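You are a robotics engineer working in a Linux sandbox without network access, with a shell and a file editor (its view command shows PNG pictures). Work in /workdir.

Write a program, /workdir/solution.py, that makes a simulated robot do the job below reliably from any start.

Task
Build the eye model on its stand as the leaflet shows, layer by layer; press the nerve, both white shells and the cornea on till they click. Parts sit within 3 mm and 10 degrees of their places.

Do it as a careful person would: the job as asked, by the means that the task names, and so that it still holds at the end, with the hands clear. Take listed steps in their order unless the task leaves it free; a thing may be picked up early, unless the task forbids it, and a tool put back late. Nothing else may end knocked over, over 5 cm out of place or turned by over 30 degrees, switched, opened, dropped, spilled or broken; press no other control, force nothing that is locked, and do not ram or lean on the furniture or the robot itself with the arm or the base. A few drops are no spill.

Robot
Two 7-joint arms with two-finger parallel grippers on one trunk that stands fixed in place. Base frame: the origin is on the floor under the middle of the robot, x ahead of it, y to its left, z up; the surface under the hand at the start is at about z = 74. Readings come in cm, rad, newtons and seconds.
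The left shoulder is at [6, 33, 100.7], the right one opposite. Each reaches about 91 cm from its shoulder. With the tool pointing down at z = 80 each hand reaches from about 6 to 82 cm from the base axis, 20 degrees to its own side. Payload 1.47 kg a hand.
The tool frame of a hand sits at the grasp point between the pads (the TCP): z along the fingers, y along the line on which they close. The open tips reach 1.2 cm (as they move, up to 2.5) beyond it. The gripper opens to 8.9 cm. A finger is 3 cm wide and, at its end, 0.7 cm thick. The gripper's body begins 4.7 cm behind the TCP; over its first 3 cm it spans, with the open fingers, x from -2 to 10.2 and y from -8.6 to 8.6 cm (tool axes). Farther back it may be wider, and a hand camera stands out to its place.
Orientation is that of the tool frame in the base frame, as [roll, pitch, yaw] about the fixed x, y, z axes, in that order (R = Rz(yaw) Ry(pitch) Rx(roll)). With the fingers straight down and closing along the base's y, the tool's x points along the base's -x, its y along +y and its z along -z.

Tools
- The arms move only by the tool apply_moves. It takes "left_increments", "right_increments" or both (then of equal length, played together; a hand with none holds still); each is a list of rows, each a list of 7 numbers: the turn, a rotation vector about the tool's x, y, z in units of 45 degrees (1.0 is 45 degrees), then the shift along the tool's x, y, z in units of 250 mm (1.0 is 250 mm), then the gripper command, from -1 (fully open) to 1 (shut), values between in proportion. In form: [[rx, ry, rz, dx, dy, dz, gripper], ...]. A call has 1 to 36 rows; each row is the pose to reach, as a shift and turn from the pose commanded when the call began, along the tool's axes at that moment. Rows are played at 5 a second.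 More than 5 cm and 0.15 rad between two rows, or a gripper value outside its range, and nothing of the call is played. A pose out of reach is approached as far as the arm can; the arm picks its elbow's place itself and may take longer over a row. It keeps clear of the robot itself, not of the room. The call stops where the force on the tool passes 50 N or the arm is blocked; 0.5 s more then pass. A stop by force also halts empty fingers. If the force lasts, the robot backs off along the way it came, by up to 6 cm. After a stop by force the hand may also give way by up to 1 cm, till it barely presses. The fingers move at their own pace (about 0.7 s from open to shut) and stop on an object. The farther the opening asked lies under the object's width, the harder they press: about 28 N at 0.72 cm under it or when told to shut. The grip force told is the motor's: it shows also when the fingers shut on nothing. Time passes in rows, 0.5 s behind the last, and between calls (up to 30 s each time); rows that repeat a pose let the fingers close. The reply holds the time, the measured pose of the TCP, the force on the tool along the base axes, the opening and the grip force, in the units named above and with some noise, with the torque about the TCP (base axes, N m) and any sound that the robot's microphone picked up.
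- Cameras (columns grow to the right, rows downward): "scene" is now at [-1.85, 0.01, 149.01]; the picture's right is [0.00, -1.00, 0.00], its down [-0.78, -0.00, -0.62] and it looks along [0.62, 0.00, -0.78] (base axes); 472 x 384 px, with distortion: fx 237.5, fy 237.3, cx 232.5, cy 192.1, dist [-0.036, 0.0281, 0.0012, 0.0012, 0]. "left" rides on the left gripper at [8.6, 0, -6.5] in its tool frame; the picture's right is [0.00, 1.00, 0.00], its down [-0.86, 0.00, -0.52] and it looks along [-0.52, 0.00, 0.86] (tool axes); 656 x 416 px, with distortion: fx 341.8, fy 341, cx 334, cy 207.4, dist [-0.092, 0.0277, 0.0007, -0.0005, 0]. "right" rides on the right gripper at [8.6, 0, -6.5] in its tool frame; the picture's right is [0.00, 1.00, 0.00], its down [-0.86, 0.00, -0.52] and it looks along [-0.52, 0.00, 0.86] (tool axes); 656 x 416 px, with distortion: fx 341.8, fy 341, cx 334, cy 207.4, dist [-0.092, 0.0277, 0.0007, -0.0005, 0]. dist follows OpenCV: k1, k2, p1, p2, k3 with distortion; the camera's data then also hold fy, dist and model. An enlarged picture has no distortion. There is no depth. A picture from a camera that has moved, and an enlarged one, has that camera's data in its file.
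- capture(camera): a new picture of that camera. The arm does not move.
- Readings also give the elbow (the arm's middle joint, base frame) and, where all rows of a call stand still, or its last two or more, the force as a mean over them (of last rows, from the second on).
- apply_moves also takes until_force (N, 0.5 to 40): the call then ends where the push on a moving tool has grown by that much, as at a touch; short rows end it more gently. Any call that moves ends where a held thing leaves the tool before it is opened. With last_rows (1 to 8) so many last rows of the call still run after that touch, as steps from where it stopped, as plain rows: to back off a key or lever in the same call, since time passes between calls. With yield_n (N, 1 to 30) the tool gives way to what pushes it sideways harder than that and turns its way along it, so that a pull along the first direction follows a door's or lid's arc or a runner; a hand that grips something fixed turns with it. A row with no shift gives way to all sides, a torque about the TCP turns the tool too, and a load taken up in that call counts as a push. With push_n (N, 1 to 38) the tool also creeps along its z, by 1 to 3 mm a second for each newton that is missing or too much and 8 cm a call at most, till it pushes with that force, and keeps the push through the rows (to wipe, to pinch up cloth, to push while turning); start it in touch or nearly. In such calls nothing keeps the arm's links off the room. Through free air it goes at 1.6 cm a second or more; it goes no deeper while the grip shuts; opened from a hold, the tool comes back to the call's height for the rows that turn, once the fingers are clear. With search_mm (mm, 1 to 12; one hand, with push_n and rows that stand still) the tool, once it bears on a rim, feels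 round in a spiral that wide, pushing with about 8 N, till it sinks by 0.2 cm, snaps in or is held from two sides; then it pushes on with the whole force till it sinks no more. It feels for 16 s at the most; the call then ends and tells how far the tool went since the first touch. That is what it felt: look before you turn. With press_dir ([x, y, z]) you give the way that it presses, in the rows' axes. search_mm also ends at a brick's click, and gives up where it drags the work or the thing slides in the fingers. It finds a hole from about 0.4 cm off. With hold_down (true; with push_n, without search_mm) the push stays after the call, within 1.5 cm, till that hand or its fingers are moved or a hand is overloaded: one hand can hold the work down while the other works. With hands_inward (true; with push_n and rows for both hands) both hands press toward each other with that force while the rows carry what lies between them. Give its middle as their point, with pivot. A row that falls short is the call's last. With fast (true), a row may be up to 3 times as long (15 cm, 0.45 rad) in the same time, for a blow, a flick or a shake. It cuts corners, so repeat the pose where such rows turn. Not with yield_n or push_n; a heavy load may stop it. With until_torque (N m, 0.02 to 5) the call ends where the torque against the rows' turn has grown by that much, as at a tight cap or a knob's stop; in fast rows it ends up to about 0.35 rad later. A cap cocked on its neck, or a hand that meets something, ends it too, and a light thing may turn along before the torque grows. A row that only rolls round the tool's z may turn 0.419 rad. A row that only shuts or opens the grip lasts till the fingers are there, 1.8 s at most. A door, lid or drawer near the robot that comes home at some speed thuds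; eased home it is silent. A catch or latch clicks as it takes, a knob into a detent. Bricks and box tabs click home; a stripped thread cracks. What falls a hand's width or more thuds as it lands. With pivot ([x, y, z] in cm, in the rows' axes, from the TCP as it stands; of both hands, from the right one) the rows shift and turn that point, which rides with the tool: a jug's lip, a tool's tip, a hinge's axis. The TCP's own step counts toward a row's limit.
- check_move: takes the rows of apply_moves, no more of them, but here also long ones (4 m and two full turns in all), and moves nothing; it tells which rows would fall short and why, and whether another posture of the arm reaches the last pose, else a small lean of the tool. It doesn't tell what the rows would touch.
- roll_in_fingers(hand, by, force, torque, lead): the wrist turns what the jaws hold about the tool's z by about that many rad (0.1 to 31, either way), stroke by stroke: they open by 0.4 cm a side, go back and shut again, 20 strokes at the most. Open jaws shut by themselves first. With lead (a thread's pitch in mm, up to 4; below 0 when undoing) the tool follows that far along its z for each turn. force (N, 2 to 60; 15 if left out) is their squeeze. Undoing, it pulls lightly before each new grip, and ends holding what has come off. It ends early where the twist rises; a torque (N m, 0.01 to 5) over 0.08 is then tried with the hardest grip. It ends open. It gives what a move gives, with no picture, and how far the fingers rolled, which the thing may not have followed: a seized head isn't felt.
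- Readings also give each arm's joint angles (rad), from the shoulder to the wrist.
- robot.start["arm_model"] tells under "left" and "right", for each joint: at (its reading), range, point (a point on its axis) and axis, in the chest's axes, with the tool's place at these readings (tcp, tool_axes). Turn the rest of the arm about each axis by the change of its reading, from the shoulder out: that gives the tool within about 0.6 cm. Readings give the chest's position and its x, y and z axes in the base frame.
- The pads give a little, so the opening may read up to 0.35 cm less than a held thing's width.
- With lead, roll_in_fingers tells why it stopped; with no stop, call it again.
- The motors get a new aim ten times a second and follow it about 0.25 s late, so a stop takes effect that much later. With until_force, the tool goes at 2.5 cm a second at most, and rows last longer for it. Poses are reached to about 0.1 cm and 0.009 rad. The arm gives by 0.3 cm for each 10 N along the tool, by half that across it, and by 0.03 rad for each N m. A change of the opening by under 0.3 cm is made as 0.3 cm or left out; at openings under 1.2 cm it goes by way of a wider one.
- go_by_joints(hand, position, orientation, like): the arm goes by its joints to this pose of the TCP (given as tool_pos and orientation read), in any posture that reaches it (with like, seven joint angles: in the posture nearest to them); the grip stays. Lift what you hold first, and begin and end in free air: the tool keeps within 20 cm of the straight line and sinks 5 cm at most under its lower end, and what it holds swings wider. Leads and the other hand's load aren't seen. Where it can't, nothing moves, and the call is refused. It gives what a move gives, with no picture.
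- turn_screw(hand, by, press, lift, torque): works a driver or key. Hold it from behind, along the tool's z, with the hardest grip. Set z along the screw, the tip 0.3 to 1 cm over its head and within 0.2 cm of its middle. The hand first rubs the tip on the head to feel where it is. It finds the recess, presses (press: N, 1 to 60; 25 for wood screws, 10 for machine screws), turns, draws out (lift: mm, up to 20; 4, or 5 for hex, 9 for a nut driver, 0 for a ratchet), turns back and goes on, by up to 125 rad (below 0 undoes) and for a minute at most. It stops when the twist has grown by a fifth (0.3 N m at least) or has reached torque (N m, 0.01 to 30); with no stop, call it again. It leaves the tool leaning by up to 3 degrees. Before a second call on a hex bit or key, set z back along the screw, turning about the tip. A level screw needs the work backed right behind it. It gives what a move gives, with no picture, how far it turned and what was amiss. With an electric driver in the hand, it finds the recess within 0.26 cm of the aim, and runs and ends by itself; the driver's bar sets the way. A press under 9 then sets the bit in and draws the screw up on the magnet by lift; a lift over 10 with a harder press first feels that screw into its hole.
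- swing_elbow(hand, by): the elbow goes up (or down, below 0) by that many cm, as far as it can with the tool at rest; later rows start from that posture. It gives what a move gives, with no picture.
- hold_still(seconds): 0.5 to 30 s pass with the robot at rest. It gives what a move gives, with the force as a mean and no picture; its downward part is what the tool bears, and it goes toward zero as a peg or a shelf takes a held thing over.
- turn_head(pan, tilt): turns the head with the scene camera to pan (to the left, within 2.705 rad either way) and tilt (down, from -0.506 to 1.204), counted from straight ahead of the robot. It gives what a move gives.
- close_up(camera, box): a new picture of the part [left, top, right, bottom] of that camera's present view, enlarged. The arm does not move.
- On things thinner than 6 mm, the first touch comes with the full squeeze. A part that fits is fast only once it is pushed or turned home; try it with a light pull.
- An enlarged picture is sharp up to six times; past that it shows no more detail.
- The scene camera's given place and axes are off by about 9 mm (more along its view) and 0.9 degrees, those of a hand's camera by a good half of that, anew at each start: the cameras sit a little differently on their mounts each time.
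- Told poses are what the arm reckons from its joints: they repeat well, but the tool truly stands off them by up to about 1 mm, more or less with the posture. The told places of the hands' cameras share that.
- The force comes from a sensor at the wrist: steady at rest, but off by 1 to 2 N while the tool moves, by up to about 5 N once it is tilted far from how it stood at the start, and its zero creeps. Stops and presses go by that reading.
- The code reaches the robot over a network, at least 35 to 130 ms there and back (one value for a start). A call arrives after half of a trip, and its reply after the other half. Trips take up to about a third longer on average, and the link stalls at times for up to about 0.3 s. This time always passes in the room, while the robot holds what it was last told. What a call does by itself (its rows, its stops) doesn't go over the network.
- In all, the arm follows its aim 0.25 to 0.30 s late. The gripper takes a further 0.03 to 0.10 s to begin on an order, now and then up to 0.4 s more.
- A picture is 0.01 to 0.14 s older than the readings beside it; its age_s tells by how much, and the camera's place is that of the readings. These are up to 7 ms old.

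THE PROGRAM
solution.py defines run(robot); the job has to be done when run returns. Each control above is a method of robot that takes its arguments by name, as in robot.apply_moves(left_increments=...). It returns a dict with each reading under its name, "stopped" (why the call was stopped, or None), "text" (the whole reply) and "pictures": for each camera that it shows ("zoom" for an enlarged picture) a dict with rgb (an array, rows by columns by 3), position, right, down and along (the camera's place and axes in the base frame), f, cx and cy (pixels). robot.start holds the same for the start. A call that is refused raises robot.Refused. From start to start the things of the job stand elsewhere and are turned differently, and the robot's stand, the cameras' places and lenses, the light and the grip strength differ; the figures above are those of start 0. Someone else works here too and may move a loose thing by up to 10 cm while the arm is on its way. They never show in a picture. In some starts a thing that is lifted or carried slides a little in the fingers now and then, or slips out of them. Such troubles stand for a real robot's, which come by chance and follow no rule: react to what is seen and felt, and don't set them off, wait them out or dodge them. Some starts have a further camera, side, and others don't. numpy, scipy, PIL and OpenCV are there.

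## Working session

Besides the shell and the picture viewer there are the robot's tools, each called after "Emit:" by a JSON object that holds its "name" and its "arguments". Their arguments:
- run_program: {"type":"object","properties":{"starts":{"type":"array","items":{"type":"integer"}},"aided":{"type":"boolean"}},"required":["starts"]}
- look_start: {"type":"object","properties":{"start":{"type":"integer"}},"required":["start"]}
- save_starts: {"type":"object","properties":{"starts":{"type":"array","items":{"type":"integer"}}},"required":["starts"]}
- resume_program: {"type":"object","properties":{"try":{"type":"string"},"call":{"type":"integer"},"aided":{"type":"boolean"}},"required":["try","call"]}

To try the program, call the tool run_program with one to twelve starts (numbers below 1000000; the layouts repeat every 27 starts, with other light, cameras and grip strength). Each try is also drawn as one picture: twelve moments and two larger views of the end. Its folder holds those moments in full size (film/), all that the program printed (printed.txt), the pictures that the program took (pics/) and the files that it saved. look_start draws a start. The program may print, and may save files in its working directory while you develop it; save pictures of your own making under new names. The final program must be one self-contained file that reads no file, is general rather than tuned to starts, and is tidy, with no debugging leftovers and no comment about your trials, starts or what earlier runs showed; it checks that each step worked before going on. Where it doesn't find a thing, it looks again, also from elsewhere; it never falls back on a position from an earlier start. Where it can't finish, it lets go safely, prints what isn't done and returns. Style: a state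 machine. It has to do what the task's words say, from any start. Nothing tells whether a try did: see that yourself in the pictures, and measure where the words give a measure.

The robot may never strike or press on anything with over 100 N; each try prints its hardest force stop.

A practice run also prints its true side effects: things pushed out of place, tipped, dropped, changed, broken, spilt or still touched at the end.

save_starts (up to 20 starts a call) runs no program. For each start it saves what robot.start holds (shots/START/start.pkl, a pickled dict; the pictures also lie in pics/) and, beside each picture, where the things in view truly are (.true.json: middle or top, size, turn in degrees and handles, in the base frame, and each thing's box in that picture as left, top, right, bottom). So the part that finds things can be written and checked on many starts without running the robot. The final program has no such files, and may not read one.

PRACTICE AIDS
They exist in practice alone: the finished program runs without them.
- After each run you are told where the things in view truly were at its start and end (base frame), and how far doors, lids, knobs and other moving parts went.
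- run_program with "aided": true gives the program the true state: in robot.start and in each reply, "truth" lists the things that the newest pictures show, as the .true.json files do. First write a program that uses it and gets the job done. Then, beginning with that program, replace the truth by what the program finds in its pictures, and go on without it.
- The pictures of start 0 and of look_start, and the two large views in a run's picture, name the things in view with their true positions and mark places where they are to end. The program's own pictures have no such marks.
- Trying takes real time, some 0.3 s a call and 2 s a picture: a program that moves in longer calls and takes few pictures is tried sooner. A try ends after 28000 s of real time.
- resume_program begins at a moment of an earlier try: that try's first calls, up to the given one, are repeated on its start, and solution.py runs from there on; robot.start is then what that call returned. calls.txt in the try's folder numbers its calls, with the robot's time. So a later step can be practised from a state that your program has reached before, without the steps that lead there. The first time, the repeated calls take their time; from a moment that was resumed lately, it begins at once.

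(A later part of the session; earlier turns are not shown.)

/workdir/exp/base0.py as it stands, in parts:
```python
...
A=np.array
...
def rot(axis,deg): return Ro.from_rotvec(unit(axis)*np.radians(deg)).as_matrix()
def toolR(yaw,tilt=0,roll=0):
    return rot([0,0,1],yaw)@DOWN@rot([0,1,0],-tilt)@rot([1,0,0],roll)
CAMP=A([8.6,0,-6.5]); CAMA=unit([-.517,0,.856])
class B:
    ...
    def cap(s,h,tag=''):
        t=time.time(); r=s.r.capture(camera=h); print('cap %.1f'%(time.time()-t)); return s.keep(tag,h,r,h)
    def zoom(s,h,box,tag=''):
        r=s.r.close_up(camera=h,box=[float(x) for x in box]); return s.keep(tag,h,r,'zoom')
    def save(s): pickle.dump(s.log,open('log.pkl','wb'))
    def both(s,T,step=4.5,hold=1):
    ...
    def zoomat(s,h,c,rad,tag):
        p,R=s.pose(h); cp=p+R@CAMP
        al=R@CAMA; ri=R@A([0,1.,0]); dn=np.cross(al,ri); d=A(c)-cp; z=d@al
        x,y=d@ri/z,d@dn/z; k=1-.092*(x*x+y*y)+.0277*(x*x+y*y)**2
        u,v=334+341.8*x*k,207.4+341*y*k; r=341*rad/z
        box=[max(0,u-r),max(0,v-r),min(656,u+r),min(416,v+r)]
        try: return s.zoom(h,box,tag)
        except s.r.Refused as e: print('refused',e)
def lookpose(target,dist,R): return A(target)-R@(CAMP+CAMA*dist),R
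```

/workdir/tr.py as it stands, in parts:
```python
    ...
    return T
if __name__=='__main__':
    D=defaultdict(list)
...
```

```bash
cd /workdir; cat exp/base0.py > solution.py; cat >> solution.py <<'EOF'
def side(c,yaw):
    R=toolR(yaw,30); d=rot([0,0,1],yaw)@A([19.,0,0])
    return A([c[0]-d[0],c[1]-d[1],82.])-R@CAMP,R
def run(robot):
    b=B(robot); T={t['name']:t for t in robot.start['truth']}
    L,Rb=A(T['left model board']['centre']),A(T['right model board']['centre'])
    for k,(yl,yr,tilt,d) in enumerate([(0,0,0,28),(0,0,-25,28),(45,-45,-10,26),(0,0,0,20)]):
        b.both({'left':lookpose(L+[0,4,0],d,toolR(yl,tilt)),'right':lookpose(Rb,d,toolR(yr,tilt))})
        for h in ('left','right'):
            b.cap(h,'cal%d'%k)
            if k==1:
                b.zoom(h,[80,270,260,416],'fingerL'); b.zoom(h,[410,270,590,416],'fingerR')
    LS=['ciliary ring','optic nerve','iris disc','choroid cup','back sclera shell']
    RS=['model lens','vitreous body','retina cup','front sclera shell','cornea']
    for nl,nr in zip(LS,RS):
        b.both({'left':lookpose(T[nl]['centre'],15,toolR(0,-10)),'right':lookpose(T[nr]['centre'],15,toolR(0,-10))})
        for h,n in (('left',nl),('right',nr)): b.zoomat(h,T[n]['centre'],max(T[n]['size'])/2+1,n+' top')
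    for nl,nr in zip(LS,RS):
        P={'left':side(T[nl]['centre'],0),'right':side(T[nr]['centre'],-20)}
        if nl==LS[0]: b.both({h:(P[h][0]+[0,0,3],P[h][1]) for h in P})
        b.both(P)
        for h,n in (('left',nl),('right',nr)): b.zoomat(h,T[n]['centre'],max(T[n]['size'])/2+1,n+' side'); 
    c=A(T['model stand']['centre'])
    b.both({'left':(A([45,25,92.]),toolR(0)),'right':side(c,0)})
    b.zoomat('right',c,6.5,'stand side'); b.zoomat('right',c+[0,0,1],2.2,'collar side')
    b.both({'right':lookpose(c,16,toolR(0,-20))})
    b.zoomat('right',c,6.5,'stand top'); b.zoomat('right',c+[0,0,1],2.2,'collar top')
    b.save()
EOF
```

```text
(no output)
```

Emit:
{"name": "run_program", "arguments": {"starts": [8,6], "aided": true}}

```text
start 8: the program ran to its end; ended at 32 s after 53 calls; force stops 0; side effects: none; picture: runs/004_start8/film.png
truly, at the start (base frame, cm): model stand middle [58.2, -7.4, 75.2], turned -30.0 degrees; choroid cup middle [66.1, 10.2, 76.2], turned -82.0 degrees; retina cup middle [66.6, -24.9, 76.2], turned -93.0 degrees; vitreous body middle [60.7, -24.6, 76.2], turned -93.0 degrees; model lens middle [55.0, -24.3, 76.0], turned -93.0 degrees; ciliary ring middle [52.1, 17.5, 75.3], turned 6.0 degrees; iris disc middle [60.2, 9.4, 75.8], turned -82.0 degrees; optic nerve middle [59.5, 13.6, 75.6], turned 2.0 degrees; back sclera shell middle [68.3, 18.6, 76.5], turned -55.0 degrees; front sclera shell middle [69.7, -34.9, 76.1], turned -155.0 degrees; cornea middle [57.3, -35.2, 75.5], turned 12.0 degrees; left model board middle [60.6, 14.0, 74.9], turned -82.0 degrees; right model board middle [60.9, -29.1, 74.8], turned -93.0 degrees; orange t-shirt middle [60.2, 38.7, 76.8], its own corners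 (two of the hem, then the upper outer ends) [[53.9, 40.5, 74.2], [56.8, 31.8, 74.2], [59.8, 29.1, 74.1], [55.8, 46.9, 74.1]], the middle of its top edge [70.2, 36.6, 74.2], 20% lying open
truly, at the end (base frame, cm): model stand middle [58.2, -7.4, 75.2], turned -30.0 degrees; choroid cup middle [66.1, 10.2, 76.2], turned -82.0 degrees; retina cup middle [66.6, -24.9, 76.2], turned -93.0 degrees; vitreous body middle [60.7, -24.6, 76.2], turned -93.0 degrees; model lens middle [55.0, -24.3, 76.0], turned -93.0 degrees; ciliary ring middle [52.1, 17.5, 75.3], turned 6.0 degrees; iris disc middle [60.2, 9.4, 75.8], turned -82.0 degrees; optic nerve middle [59.5, 13.6, 75.6], turned 2.0 degrees; back sclera shell middle [68.3, 18.6, 76.5], turned -55.0 degrees; front sclera shell middle [69.7, -34.9, 76.1], turned -155.0 degrees; cornea middle [57.3, -35.2, 75.5], turned 12.0 degrees; left model board middle [60.6, 14.0, 74.9], turned -82.0 degrees; right model board middle [60.9, -29.1, 74.8], turned -93.0 degrees; orange t-shirt middle [60.2, 38.7, 76.8], its own corners (two of the hem, then the upper outer ends) [[53.9, 40.5, 74.2], [56.8, 31.8, 74.2], [59.8, 29.1, 74.1], [55.8, 46.9, 74.1]], the middle of its top edge [70.2, 36.6, 74.2], 20% lying open; eye model leaflet middle [86.9, -0.6, 87.3], turned -88.0 degrees
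3 err [-0.02 -0.02 -0.08] [ 0.2  -0.09  0.06] None [0.602, 0.787, -0.326, 1.344, 0.302, 1.223, -2.923]
right dt 3.9 t 12.3 err [-0.05 -0.03  0.  ] [-0.02  0.03 -0.09] None [2.789, -1.049, -2.265, 1.131, -0.691, 1.435, -2.698]
left dt 6.3 t 14.5 err [-0.02 -0.01 -0.04] [ 0.2  -0.09  0.06] None [0.485, 1.044, -0.332, 0.874, 0.333, 1.433, -2.929]
right dt 6.3 t 14.5 err [-0.04  0.06 -0.02] [-0.09  0.03 -0.08] None [2.768, -1.152, -2.311, 0.869, -0.721, 1.531, -2.904]
left dt 8.1 t 16.8 err [-0.01 -0.02  0.01] [-0.02 -0.03  0.03] None [0.358, 1.031, -0.323, 0.88, 0.305, 1.44, -3.049]
right dt 8.1 t 16.8 err [-0.03  0.02  0.03] [-0.02  0.03 -0.09] None [2.295, -0.82, -2.115, 1.723, -0.712, 1.232, -2.724]
left dt 8.3 t 19.4 err [-0.1   0.   -0.02] [-0.03 -0.14 -0.22] None [0.831, -0.113, -0.527, 2.691, -1.382, 0.206, -1.525]
right dt 8.3 t 19.4 err [ 0.01 -0.04  0.04] [0.11 0.06 0.07] None [2.114, 0.243, -1.799, 2.676, -0.689, 0.145, -1.772]
left dt 6.6 t 21.1 err [-0.02  0.   -0.  ] [ 0.08 -0.14 -0.16] None [0.813, 0.026, -0.52, 2.627, -1.665, 0.134, -1.216]
right dt 6.6 t 21.1 err [-0.02  0.01  0.04] [0.2  0.03 0.13] None [1.737, 0.325, -1.431, 2.67, -0.73, 0.024, -1.688]
left dt 4.2 t 22.4 err [ 0.    0.02 -0.05] [ 0.08 -0.14 -0.05] None [0.771, 0.243, -0.445, 2.405, -1.274, 0.08, -1.525]
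right dt 4.2 t 22.4 err [-0.01 -0.03  0.02] [0.11 0.06 0.07] None [1.271, 0.346, -1.023, 2.501, -0.642, 0.047, -1.817]
left dt 4.2 t 23.7 err [-0.01  0.    0.02] [ 0.18 -0.08 -0.1 ] None [0.782, 0.288, -0.353, 2.334, -1.127, 0.145, -1.585]
right dt 4.2 t 23.7 err [-0.07 -0.03 -0.  ] [0.11 0.06 0.07] None [0.918, 0.414, -0.709, 2.318, -0.52, 0.089, -1.972]
left dt 5.2 t 25.2 err [-0.03  0.03 -0.06] [ 0.18  0.03 -0.1 ] None [0.614, 0.398, -0.246, 2.19, -0.937, 0.134, -1.827]
right dt 5.2 t 25.2 err [-0.07 -0.04 -0.02] [0.11 0.06 0.07] None [0.494, 0.412, -0.508, 2.281, -0.508, 0.014, -2.215]
left dt 5.0 t 26.7 err [0.   0.07 0.02] [ 0.13 -0.08 -0.02] None [0.403, 0.382, -0.229, 2.238, -0.932, 0.026, -2.005]
right dt 5.0 t 26.7 err [-0.11  0.01 -0.06] [0.2  0.03 0.13] None [1.311, 0.314, -1.351, 2.7, -0.737, -0.171, -1.986]
left dt 9.5 t 29.6 err [0.02 0.01 0.01] [-0.02  0.   -0.09] None [-0.051, -0.185, 0.244, 2.375, 0.056, 0.946, -2.986]
right dt 9.5 t 29.6 err [-0.04 -0.11 -0.02] [-0.08  0.09 -0.14] None [1.365, 0.361, -0.843, 2.424, -0.639, 0.045, -1.892]
right dt 8.4 t 32.0 err [-0.04 -0.03 -0.04] [ 0.02  0.11 -0.03] None [0.422, 0.935, -0.07, 1.042, 0.182, 1.497, -2.813]

start 6: the program ran to its end; ended at 32 s after 53 calls; force stops 0; side effects: none; picture: runs/004_start6/film.png
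truly, at the start (base frame, cm): model stand middle [61.1, -9.2, 75.2], turned -17.0 degrees; choroid cup middle [71.0, 6.9, 76.2], turned -98.0 degrees; retina cup middle [68.1, -24.7, 76.2], turned -102.0 degrees; vitreous body middle [62.2, -23.5, 76.2], turned -102.0 degrees; model lens middle [56.6, -22.3, 76.0], turned -102.0 degrees; ciliary ring middle [54.0, 16.9, 75.1], turned 153.0 degrees; iris disc middle [61.9, 8.6, 75.8], turned -98.0 degrees; optic nerve middle [65.5, 0.5, 74.8], turned 89.0 degrees; back sclera shell middle [51.5, 9.3, 75.8], turned 67.0 degrees; front sclera shell middle [64.2, -33.2, 76.1], turned -147.0 degrees; cornea middle [53.8, -27.8, 75.5], turned -96.0 degrees; left model board middle [63.5, 12.9, 74.9], turned -98.0 degrees; right model board middle [61.8, -28.0, 74.8], turned -102.0 degrees; orange t-shirt middle [60.2, 38.7, 76.8], its own corners (two of the hem, then the upper outer ends) [[53.9, 40.5, 74.2], [56.8, 31.8, 74.2], [59.8, 29.1, 74.1], [55.8, 46.9, 74.1]], the middle of its top edge [70.2, 36.6, 74.2], 20% lying open
truly, at the end (base frame, cm): model stand middle [61.1, -9.2, 75.2], turned -17.0 degrees; choroid cup middle [71.0, 6.9, 76.2], turned -98.0 degrees; retina cup middle [68.1, -24.7, 76.2], turned -102.0 degrees; vitreous body middle [62.2, -23.5, 76.2], turned -102.0 degrees; model lens middle [56.6, -22.3, 76.0], turned -102.0 degrees; ciliary ring middle [54.0, 16.9, 75.1], turned 153.0 degrees; iris disc middle [61.9, 8.6, 75.8], turned -98.0 degrees; optic nerve middle [65.5, 0.5, 74.8], turned 89.0 degrees; back sclera shell middle [51.5, 9.3, 75.8], turned 67.0 degrees; front sclera shell middle [64.2, -33.2, 76.1], turned -147.0 degrees; right model board middle [61.8, -28.0, 74.8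], turned -102.0 degrees; left model board middle [63.5, 12.9, 74.9], turned -98.0 degrees; eye model leaflet middle [88.2, -3.5, 87.3], turned -89.0 degrees; orange t-shirt middle [60.2, 38.7, 76.8], its own corners (two of the hem, then the upper outer ends) [[53.9, 40.5, 74.2], [56.8, 31.8, 74.2], [59.8, 29.1, 74.1], [55.8, 46.9, 74.1]], the middle of its top edge [70.2, 36.6, 74.2], 20% lying open
.01  0.  ] [-0.2  -0.03  0.13] None [0.328, 0.836, 0.075, 1.218, 0.012, 1.248, -2.761]
right dt 5.4 t 13.5 err [-0.04 -0.1  -0.04] [0.09 0.08 0.08] None [2.843, -1.114, -2.26, 0.993, -0.719, 1.491, -2.726]
left dt 4.6 t 15.0 err [-3.83  0.71 -0.1 ] [-0.09 -0.03  0.11] None [0.342, 1.262, 0.077, 0.445, -0.009, 1.599, -2.768]
right dt 4.6 t 15.0 err [1.26 2.75 0.  ] [0.09 0.03 0.08] None [2.653, -0.997, -2.258, 1.25, -0.688, 1.393, -2.759]
left dt 7.9 t 17.2 err [-0.02  0.05 -0.02] [-0.09  0.08 -0.3 ] None [0.314, 0.496, 0.138, 1.796, 0.014, 1.014, -2.714]
right dt 7.9 t 17.2 err [-0.04 -0.04  0.04] [-0.09  0.03 -0.08] None [2.349, -0.717, -2.098, 1.883, -0.641, 1.14, -2.604]
left dt 7.5 t 19.6 err [ 0.    0.03 -0.08] [ 0.18  0.09 -0.39] None [0.368, -0.037, -0.07, 2.634, -1.295, 0.154, -1.599]
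right dt 7.5 t 19.6 err [ 0.06  0.   -0.04] [-0.12 -0.1  -0.36] None [2.412, -0.058, -2.066, 2.524, -1.173, 0.408, -1.393]
left dt 3.7 t 20.6 err [ 0.09  0.14 -0.  ] [ 0.18  0.09 -0.39] None [0.36, 0.075, -0.072, 2.567, -1.611, 0.136, -1.285]
right dt 3.7 t 20.6 err [ 0.02  0.03 -0.06] [-0.02  0.04 -0.22] None [2.494, -0.225, -2.143, 2.491, -1.435, 0.501, -1.192]
left dt 6.3 t 22.6 err [-0.02  0.04 -0.03] [ 0.18  0.21 -0.39] None [0.456, 0.499, 0.138, 1.984, -1.04, 0.389, -1.662]
right dt 6.3 t 22.6 err [ 0.02 -0.03 -0.  ] [ 0.02 -0.03 -0.3 ] None [2.527, -0.389, -2.222, 2.328, -1.468, 0.572, -1.29]
left dt 4.2 t 23.9 err [-0.03  0.05 -0.06] [ 0.08  0.09 -0.16] None [0.401, 0.323, 0.044, 2.253, -1.222, 0.243, -1.552]
right dt 4.2 t 23.9 err [ 0.04 -0.01 -0.04] [ 0.02 -0.03 -0.3 ] None [2.569, -0.543, -2.281, 2.143, -1.466, 0.63, -1.412]
left dt 5.9 t 25.6 err [-0.05  0.   -0.02] [ 0.18  0.09 -0.22] None [0.307, 0.536, 0.126, 1.946, -0.998, 0.311, -1.836]
right dt 5.9 t 25.6 err [-0.03 -0.01 -0.  ] [ 0.02 -0.03 -0.3 ] None [2.339, -0.372, -2.3, 2.335, -1.539, 0.415, -1.435]
left dt 6.1 t 27.5 err [-0.02  0.11 -0.07] [ 0.18  0.09 -0.1 ] None [0.487, 0.098, 0.061, 2.539, -1.4, 0.272, -1.269]
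right dt 6.1 t 27.5 err [ 0.02  0.07 -0.02] [ 0.02 -0.03 -0.3 ] None [2.276, -0.026, -2.1, 2.637, -1.478, 0.276, -1.208]
left dt 6.8 t 29.7 err [ 0.02  0.08 -0.06] [-0.09 -0.11 -0.32] None [0.433, -0.185, -0.227, 2.379, -0.049, 0.942, -2.908]
right dt 6.8 t 29.7 err [ 0.03  0.02 -0.07] [-0.33  0.21 -0.28] None [2.669, -0.525, -2.142, 2.255, -1.55, 0.609, -1.424]
right dt 8.5 t 32.2 err [-0.09  0.01 -0.13] [-0.19 -0.75  0.05] None [3.063, -1.417, -1.691, 0.778, -1.159, 1.855, -2.417]
```

```bash
cd /workdir; ls -l --time-style=full-iso runs/*/printed.txt; cat runs/*start8/printed.txt | cut -c1-130
```

```text
-rw-r--r-- 1 agent agent 7854 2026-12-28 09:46:13.501211661 +0000 runs/002_start0/printed.txt
-rw-r--r-- 1 agent agent 4161 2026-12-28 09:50:15.118339808 +0000 runs/003_start0/printed.txt
-rw-r--r-- 1 agent agent 4022 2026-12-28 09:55:22.121234800 +0000 runs/004_start6/printed.txt
-rw-r--r-- 1 agent agent 4015 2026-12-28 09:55:20.173986590 +0000 runs/004_start8/printed.txt
left dt 7.1 t 1.9 err [ 0.02  0.08 -0.04] [-0.03 -0.    0.09] None [0.691, 0.19, -0.417, 1.955, 0.091, 1.014, -2.908]
right dt 7.1 t 1.9 err [-0.06 -0.01 -0.06] [-0.03  0.   -0.03] None [2.0, -0.419, -1.794, 2.014, -0.466, 1.079, -2.723]
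cap 1.8
cap 1.4
left dt 6.8 t 3.9 err [ 0.   -0.04  0.03] [ 0.19 -0.13 -0.06] None [0.323, 0.991, -0.307, 0.641, 0.316, 1.963, -2.99]
right dt 6.8 t 3.9 err [-0.06  0.   -0.04] [ 0.13  0.1  -0.03] None [2.831, -1.016, -2.225, 0.822, -0.599, 1.967, -2.803]
cap 1.4
cap 1.1
left dt 6.6 t 6.2 err [-0.04  0.01  0.  ] [ 0.12 -0.17  0.19] None [0.675, 0.452, -0.525, 1.651, 0.387, 1.22, -2.327]
right dt 6.6 t 6.2 err [-0.07  0.06 -0.04] [ 0.04 -0.   -0.19] None [2.384, -0.571, -2.147, 1.709, -0.347, 1.223, -2.033]
cap 1.7
cap 1.1
left dt 6.2 t 8.3 err [-0.03 -0.03  0.03] [0.21 0.   0.02] None [0.688, 0.424, -0.457, 1.864, 0.229, 0.906, -3.019]
right dt 6.2 t 8.3 err [-0.05 -0.02 -0.04] [0.09 0.   0.03] None [2.288, -0.616, -2.075, 1.909, -0.641, 1.005, -2.639]
cap 1.2
cap 1.2
left dt 3.2 t 9.6 err [-0.06  0.06 -0.03] [ 0.2  -0.09  0.06] None [0.661, 0.464, -0.407, 1.901, 0.265, 0.997, -3.028]
right dt 3.2 t 9.6 err [-0.08  0.04 -0.05] [-0.2  -0.09 -0.06] None [2.461, -0.744, -2.126, 1.81, -0.632, 1.166, -2.555]
left dt 3.8 t 10.9 err [-0.    0.03 -0.04] [ 0.2  -0.03  0.06] None [0.586, 0.719, -0.36, 1.473, 0.304, 1.173, -2.997]
right dt 3.8 t 10.9 err [-0.06 -0.01 -0.06] [-0.02  0.03 -0.09] None [2.616, -0.871, -2.215, 1.52, -0.648, 1.281, -2.618]
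left dt 3.9 t 12.3 err [-0.02 -0.02 -0.08] [ 0.2  -0.09  0.06] None [0.602, 0.787, -0.326, 1.344, 0.302, 1.223, -2.923]
right dt 3.9 t 12.3 err [-0.05 -0.03  0.  ] [-0.02  0.03 -0.09] None [2.789, -1.049, -2.265, 1.131, -0.691, 1.435, -2.698]
left dt 6.3 t 14.5 err [-0.02 -0.01 -0.04] [ 0.2  -0.09  0.06] None [0.485, 1.044, -0.332, 0.874, 0.333, 1.433, -2.929]
right dt 6.3 t 14.5 err [-0.04  0.06 -0.02] [-0.09  0.03 -0.08] None [2.768, -1.152, -2.311, 0.869, -0.721, 1.531, -2.904]
left dt 8.1 t 16.8 err [-0.01 -0.02  0.01] [-0.02 -0.03  0.03] None [0.358, 1.031, -0.323, 0.88, 0.305, 1.44, -3.049]
right dt 8.1 t 16.8 err [-0.03  0.02  0.03] [-0.02  0.03 -0.09] None [2.295, -0.82, -2.115, 1.723, -0.712, 1.232, -2.724]
left dt 8.3 t 19.4 err [-0.1   0.   -0.02] [-0.03 -0.14 -0.22] None [0.831, -0.113, -0.527, 2.691, -1.382, 0.206, -1.525]
right dt 8.3 t 19.4 err [ 0.01 -0.04  0.04] [0.11 0.06 0.07] None [2.114, 0.243, -1.799, 2.676, -0.689, 0.145, -1.772]
left dt 6.6 t 21.1 err [-0.02  0.   -0.  ] [ 0.08 -0.14 -0.16] None [0.813, 0.026, -0.52, 2.627, -1.665, 0.134, -1.216]
right dt 6.6 t 21.1 err [-0.02  0.01  0.04] [0.2  0.03 0.13] None [1.737, 0.325, -1.431, 2.67, -0.73, 0.024, -1.688]
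left dt 4.2 t 22.4 err [ 0.    0.02 -0.05] [ 0.08 -0.14 -0.05] None [0.771, 0.243, -0.445, 2.405, -1.274, 0.08, -1.525]
right dt 4.2 t 22.4 err [-0.01 -0.03  0.02] [0.11 0.06 0.07] None [1.271, 0.346, -1.023, 2.501, -0.642, 0.047, -1.817]
left dt 4.2 t 23.7 err [-0.01  0.    0.02] [ 0.18 -0.08 -0.1 ] None [0.782, 0.288, -0.353, 2.334, -1.127, 0.145, -1.585]
right dt 4.2 t 23.7 err [-0.07 -0.03 -0.  ] [0.11 0.06 0.07] None [0.918, 0.414, -0.709, 2.318, -0.52, 0.089, -1.972]
left dt 5.2 t 25.2 err [-0.03  0.03 -0.06] [ 0.18  0.03 -0.1 ] None [0.614, 0.398, -0.246, 2.19, -0.937, 0.134, -1.827]
right dt 5.2 t 25.2 err [-0.07 -0.04 -0.02] [0.11 0.06 0.07] None [0.494, 0.412, -0.508, 2.281, -0.508, 0.014, -2.215]
left dt 5.0 t 26.7 err [0.   0.07 0.02] [ 0.13 -0.08 -0.02] None [0.403, 0.382, -0.229, 2.238, -0.932, 0.026, -2.005]
right dt 5.0 t 26.7 err [-0.11  0.01 -0.06] [0.2  0.03 0.13] None [1.311, 0.314, -1.351, 2.7, -0.737, -0.171, -1.986]
left dt 9.5 t 29.6 err [0.02 0.01 0.01] [-0.02  0.   -0.09] None [-0.051, -0.185, 0.244, 2.375, 0.056, 0.946, -2.986]
right dt 9.5 t 29.6 err [-0.04 -0.11 -0.02] [-0.08  0.09 -0.14] None [1.365, 0.361, -0.843, 2.424, -0.639, 0.045, -1.892]
right dt 8.4 t 32.0 err [-0.04 -0.03 -0.04] [ 0.02  0.11 -0.03] None [0.422, 0.935, -0.07, 1.042, 0.182, 1.497, -2.813]
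```

```bash
cd /workdir; cat > showlog.py <<'EOF'
import pickle,sys,cv2,numpy as np
def tile(ims,cols,w,h,out,labels=None):
    rows=(len(ims)+cols-1)//cols; M=np.zeros((rows*h,cols*w,3),np.uint8)
    for k,im in enumerate(ims):
        s=min(w/im.shape[1],h/im.shape[0]); i=cv2.resize(im,None,fx=s,fy=s,interpolation=cv2.INTER_AREA if s<1 else cv2.INTER_CUBIC)[:h,:w].copy()
        if labels: cv2.putText(i,str(labels[k]),(4,14),0,.45,(255,255,0),1,cv2.LINE_AA)
        M[(k//cols)*h:(k//cols)*h+i.shape[0],(k%cols)*w:(k%cols)*w+i.shape[1]]=i
    cv2.imwrite(out,M[...,::-1])
if __name__=='__main__':
    L=pickle.load(open(sys.argv[1],'rb')); sel=[d for d in L if sys.argv[2] in d['tag']]
    tile([d['rgb'] for d in sel],int(sys.argv[3]),656,416,'v/a.png',[d['tag'] for d in sel])
EOF
python3 showlog.py runs/004_start8/log.pkl top 3; cp v/a.png v/b.png;  python3 showlog.py runs/004_start8/log.pkl side 3
```

```text
(no output)
```

View /workdir/v/b.png

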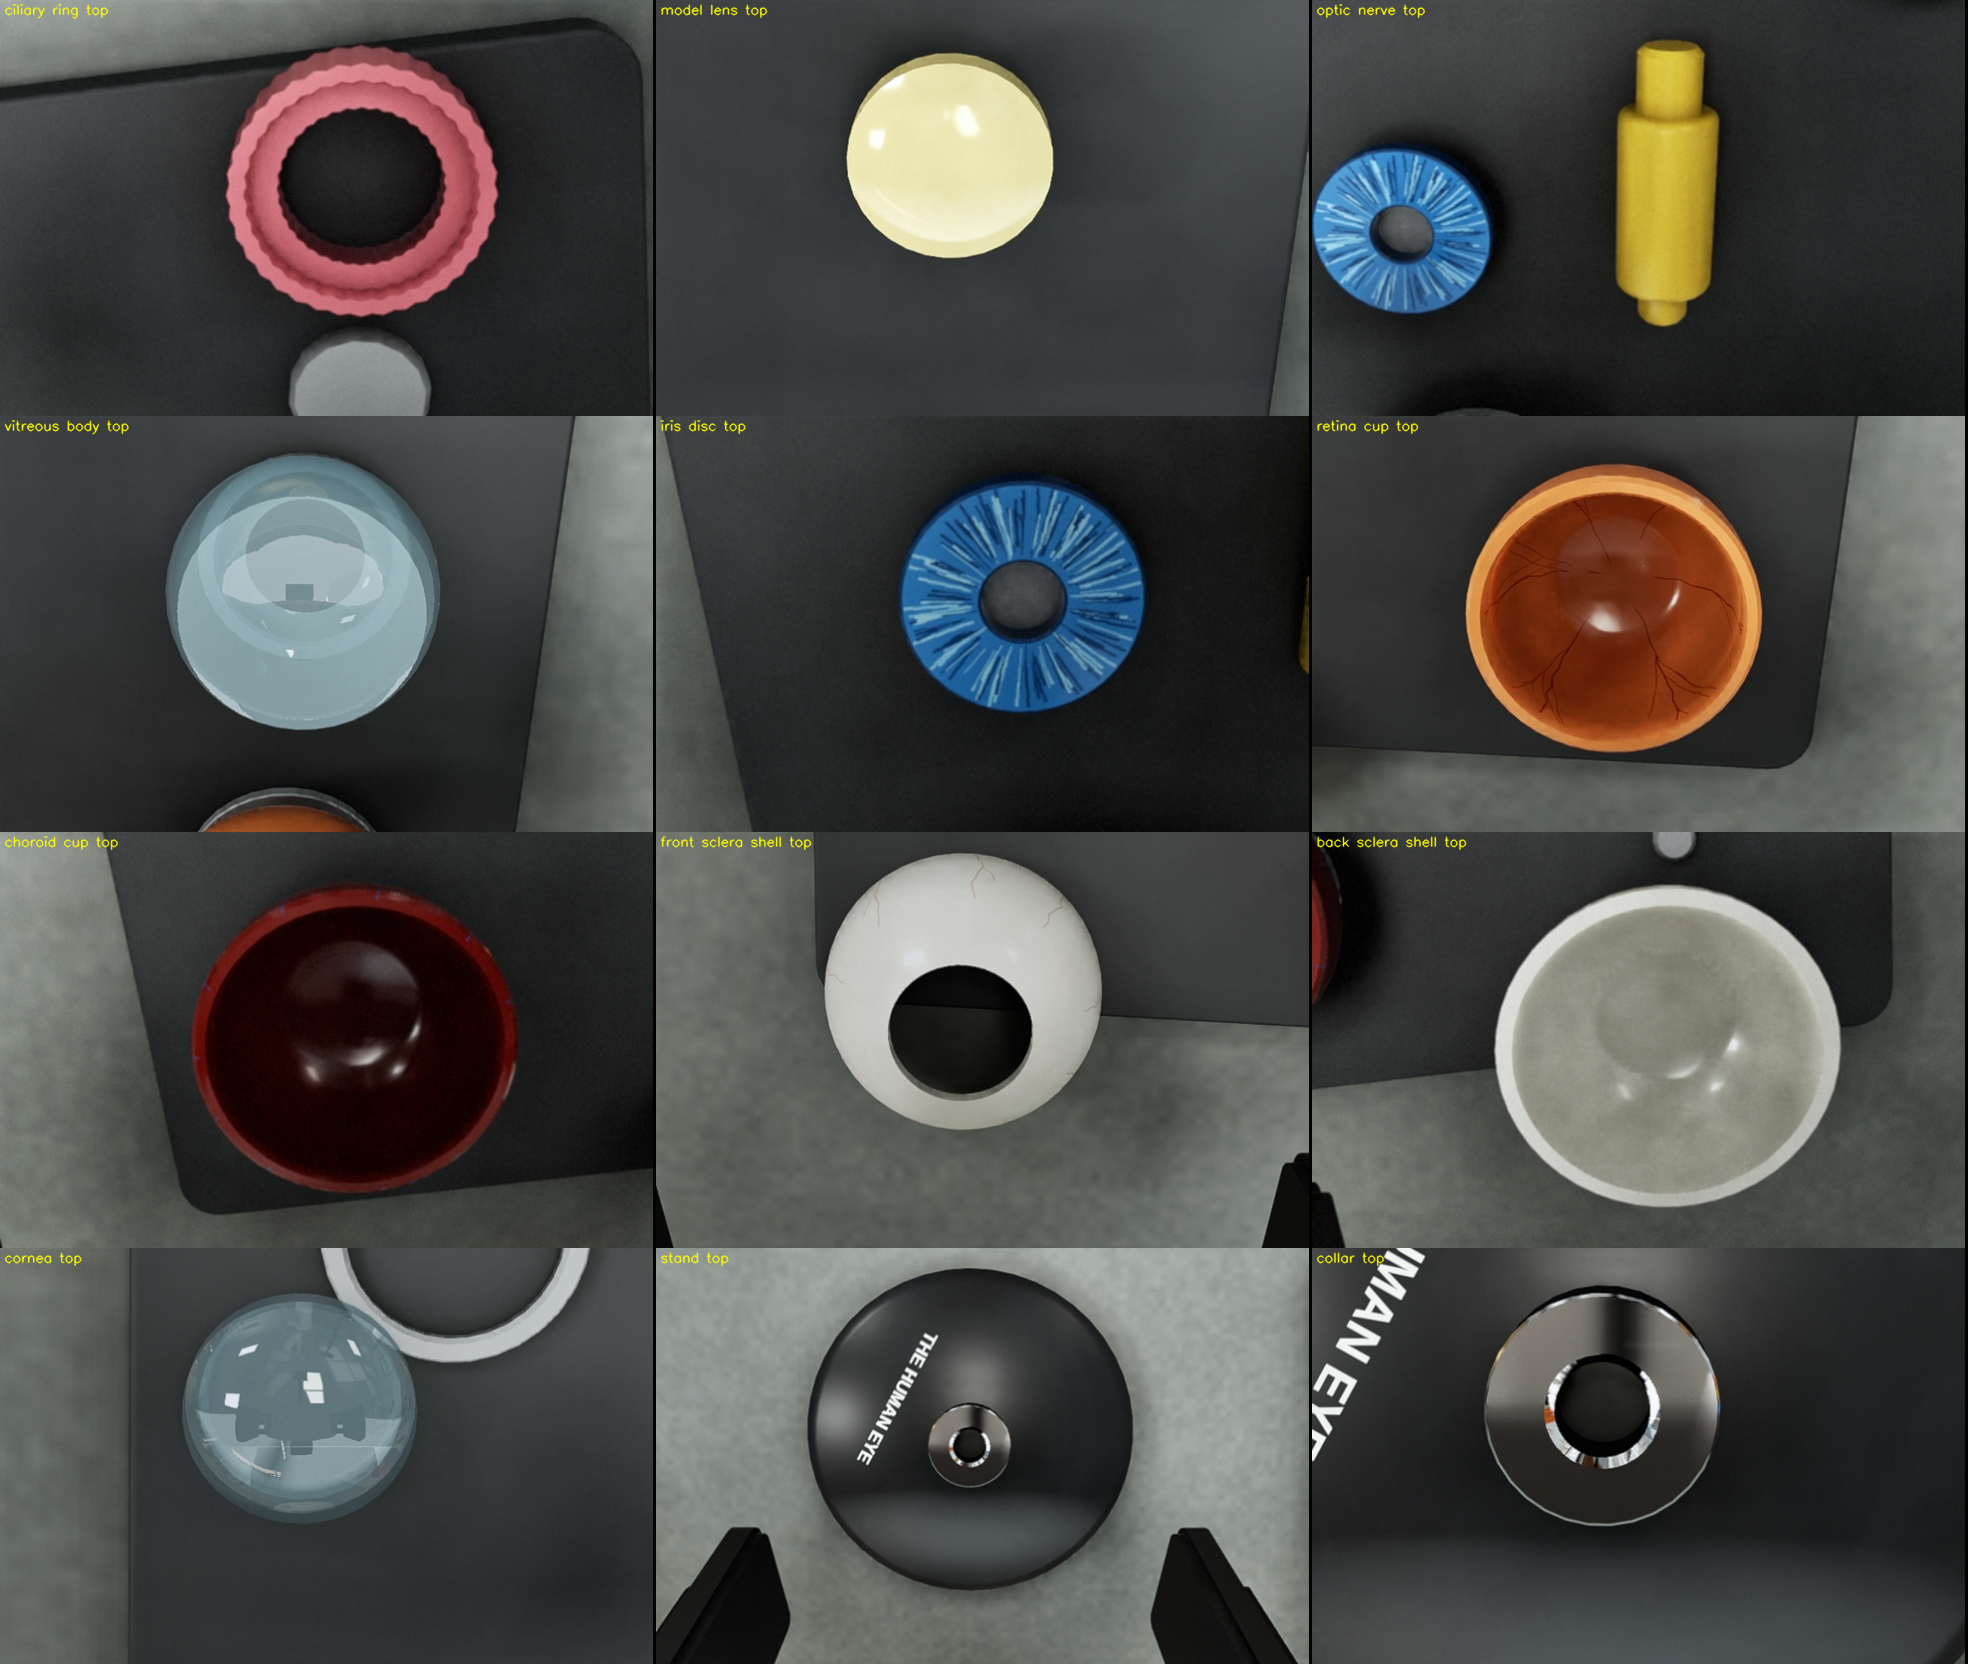

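View /workdir/v/a.png

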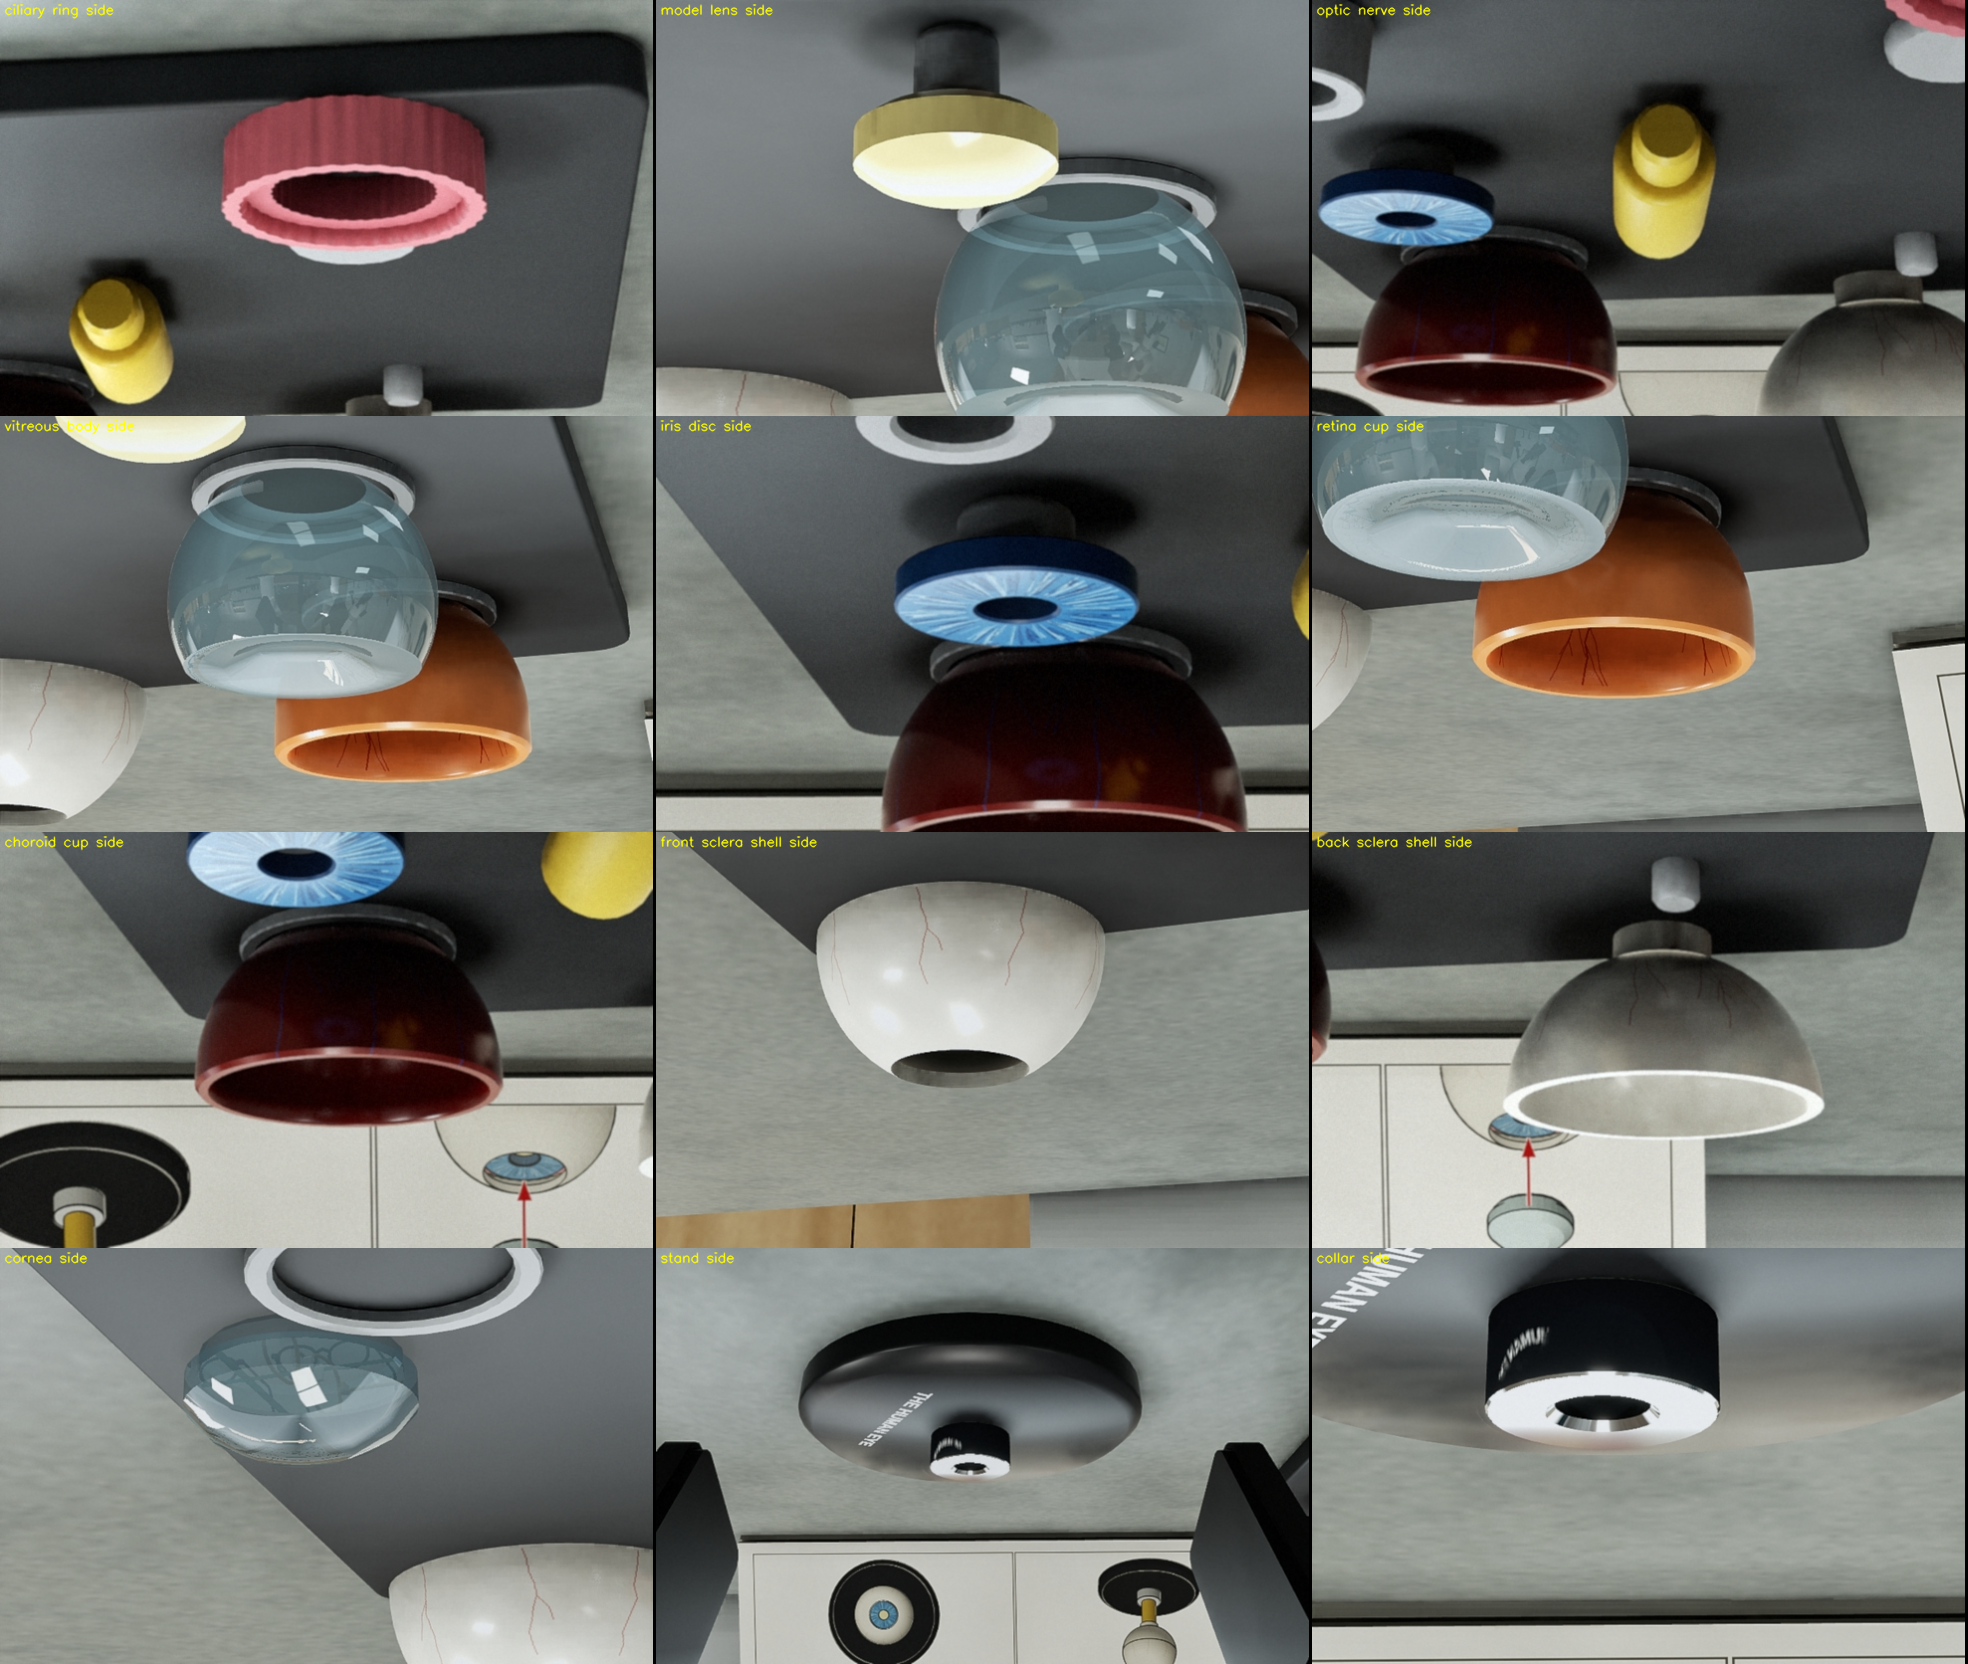

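```bash
cd /workdir; python3 - <<'EOF'
import pickle,numpy as np
from scipy.spatial.transform import Rotation as Ro
np.set_printoptions(suppress=True,linewidth=200)
L=pickle.load(open('runs/004_start8/log.pkl','rb'))
for h in ('left','right'):
  for d in L:
    if d['hand']!=h: continue
    st=d['read']; R=Ro.from_euler('xyz',st[h+'_orientation']).as_matrix()
    print(h,d['tag'][:14].ljust(14),np.round(R.T@(d['position']-np.array(st[h+'_tool_pos'])),2),np.round(R.T@d['along'],4),np.round(R.T@d['right'],4),d['f'],d['rgb'].shape[:2],d['age_s'])
print(L[0].keys()); print(L[-1].keys())
EOF
python3 - <<'EOF'
import sys; sys.path.insert(0,'/workdir')
import pickle; from showlog import tile
L=pickle.load(open('/workdir/runs/004_start8/log.pkl','rb')); sel=[d for d in L if 'cal' in d['tag'] or 'finger' in d['tag']]
tile([d['rgb'] for d in sel],4,492,312,'/workdir/v/a.png',[d['tag'] for d in sel])
EOF
```

```text
left cal0           [ 8.59 -0.08 -6.49] [-0.5158  0.0009  0.8567] [-0.0001  1.     -0.0012] 341.8 (416, 656) 0.037
left cal1           [ 8.59 -0.05 -6.47] [-0.5162  0.0003  0.8564] [-0.0008  1.     -0.0007] 341.8 (416, 656) 0.03
left fingerL        [ 8.58 -0.05 -6.45] [-0.5159  0.0005  0.8567] [-0.0006  1.     -0.0009] 892.6 (418, 656) 0.034
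left fingerR        [ 8.59 -0.04 -6.42] [-0.5153  0.0007  0.857 ] [-0.0004  1.     -0.001 ] 890.1 (418, 656) 0.028
left cal2           [ 8.64 -0.08 -6.47] [-0.5167  0.001   0.8562] [ 0.0005  1.     -0.0008] 341.8 (416, 656) 0.042
left cal3           [ 8.61 -0.05 -6.46] [-0.5164  0.      0.8563] [-0.0004  1.     -0.0003] 341.8 (416, 656) 0.049
left ciliary ring t [ 8.57 -0.06 -6.49] [-0.5159  0.      0.8567] [-0.0002  1.     -0.0002] 1133.0 (418, 656) 0.054
left optic nerve to [ 8.61 -0.07 -6.5 ] [-0.5167  0.0005  0.8562] [-0.0002  1.     -0.0007] 939.5 (418, 656) 0.032
left iris disc top  [ 8.6  -0.05 -6.49] [-0.5163  0.0005  0.8565] [-0.0005  1.     -0.0011] 1292.5 (418, 656) 0.037
left choroid cup to [ 8.6  -0.04 -6.49] [-0.5162  0.0003  0.8565] [-0.0003  1.     -0.0006] 860.0 (418, 656) 0.048
left back sclera sh [ 8.6  -0.05 -6.5 ] [-0.5152  0.0009  0.8571] [-0.0012  1.     -0.0017] 784.5 (418, 656) 0.026
left ciliary ring s [ 8.58 -0.05 -6.46] [-0.5154  0.0009  0.8569] [ 0.0003  1.     -0.0008] 1494.5 (418, 656) 0.041
left optic nerve si [ 8.59 -0.05 -6.48] [-0.5153 -0.0001  0.857 ] [-0.0012  1.     -0.0007] 1230.2 (418, 656) 0.045
left iris disc side [ 8.62 -0.05 -6.46] [-0.5164 -0.0001  0.8564] [-0.0002  1.      0.    ] 1691.2 (418, 656) 0.027
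left choroid cup si [ 8.6  -0.04 -6.45] [-0.5174 -0.0009  0.8557] [-0.0005  1.      0.0007] 1108.0 (418, 656) 0.022
left back sclera sh [ 8.58 -0.07 -6.45] [-0.5163 -0.0015  0.8563] [-0.0015  1.      0.0009] 1001.0 (418, 656) 0.027
right cal0           [ 8.79 -0.04 -6.42] [-0.5158  0.0016  0.8567] [ 0.0007  1.     -0.0016] 341.8 (416, 656) 0.031
right cal1           [ 8.78  0.02 -6.4 ] [-0.5161 -0.0014  0.8565] [-0.0011  1.      0.001 ] 341.8 (416, 656) 0.031
right fingerL        [ 8.78  0.01 -6.4 ] [-0.5162 -0.0014  0.8564] [-0.0012  1.      0.0008] 892.6 (418, 656) 0.035
right fingerR        [ 8.79  0.01 -6.41] [-0.5162 -0.0014  0.8564] [-0.0012  1.      0.0008] 890.1 (418, 656) 0.039
right cal2           [ 8.76 -0.11 -6.4 ] [-0.5161 -0.0011  0.8565] [0.0002 1.     0.0013] 341.8 (416, 656) 0.046
right cal3           [ 8.79 -0.01 -6.41] [-0.516  -0.0006  0.8565] [-0.0015  1.     -0.0003] 341.8 (416, 656) 0.02
right model lens top [ 8.81  0.   -6.4 ] [-0.5169  0.0007  0.856 ] [-0.0002  1.     -0.0009] 1521.4 (418, 656) 0.025
right vitreous body  [ 8.79 -0.03 -6.41] [-0.5164  0.0002  0.8564] [ 0.0001  1.     -0.0002] 1071.8 (418, 656) 0.036
right retina cup top [ 8.79 -0.03 -6.38] [-0.5171 -0.0006  0.8558] [-0.0004  1.      0.0004] 942.8 (418, 656) 0.04
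right front sclera s [ 8.78  0.01 -6.39] [-0.5171  0.0002  0.8559] [ 0.0001  1.     -0.0003] 783.7 (418, 656) 0.052
right cornea top     [ 8.8  -0.03 -6.43] [-0.517   0.0001  0.856 ] [ 0.0001  1.     -0.0001] 1278.2 (418, 656) 0.03
right model lens sid [ 8.77 -0.01 -6.44] [-0.5161 -0.0013  0.8565] [-0.0003  1.      0.0015] 1971.3 (418, 656) 0.045
right vitreous body  [ 8.8  -0.02 -6.44] [-0.5159 -0.0001  0.8566] [-0.0008  1.     -0.0004] 1380.3 (418, 656) 0.026
right retina cup sid [ 8.79 -0.01 -6.47] [-0.516   0.0001  0.8567] [-0.0004  1.     -0.0004] 1213.4 (418, 656) 0.021
right front sclera s [ 8.8  -0.02 -6.47] [-0.5158  0.0005  0.8567] [-0.0002  1.     -0.0008] 1014.3 (418, 656) 0.026
right cornea side    [ 8.77 -0.02 -6.46] [-0.516  -0.0014  0.8567] [-0.0007  1.      0.0011] 1673.5 (418, 656) 0.041
right stand side     [ 8.79 -0.01 -6.46] [-0.5162  0.0006  0.8565] [ 0.0004  1.     -0.0004] 625.1 (418, 656) 0.051
right collar side    [ 8.79 -0.01 -6.46] [-0.5161  0.0007  0.8566] [ 0.0004  1.     -0.0005] 1821.5 (418, 656) 0.045
right stand top      [ 8.8   0.01 -6.41] [-0.5159 -0.0004  0.8566] [0.0001 1.     0.0005] 498.7 (418, 656) 0.033
right collar top     [ 8.8   0.01 -6.41] [-0.516  -0.0005  0.8566] [0.0001 1.     0.0005] 1419.2 (418, 656) 0.026
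dict_keys(['position', 'right', 'down', 'along', 'f', 'cx', 'cy', 'fy', 'dist', 'model', 'age_s', 'rgb', 'tag', 'hand', 'read', 'truth'])
dict_keys(['position', 'right', 'down', 'along', 'f', 'cx', 'cy', 'age_s', 'rgb', 'tag', 'hand', 'read', 'truth'])
```

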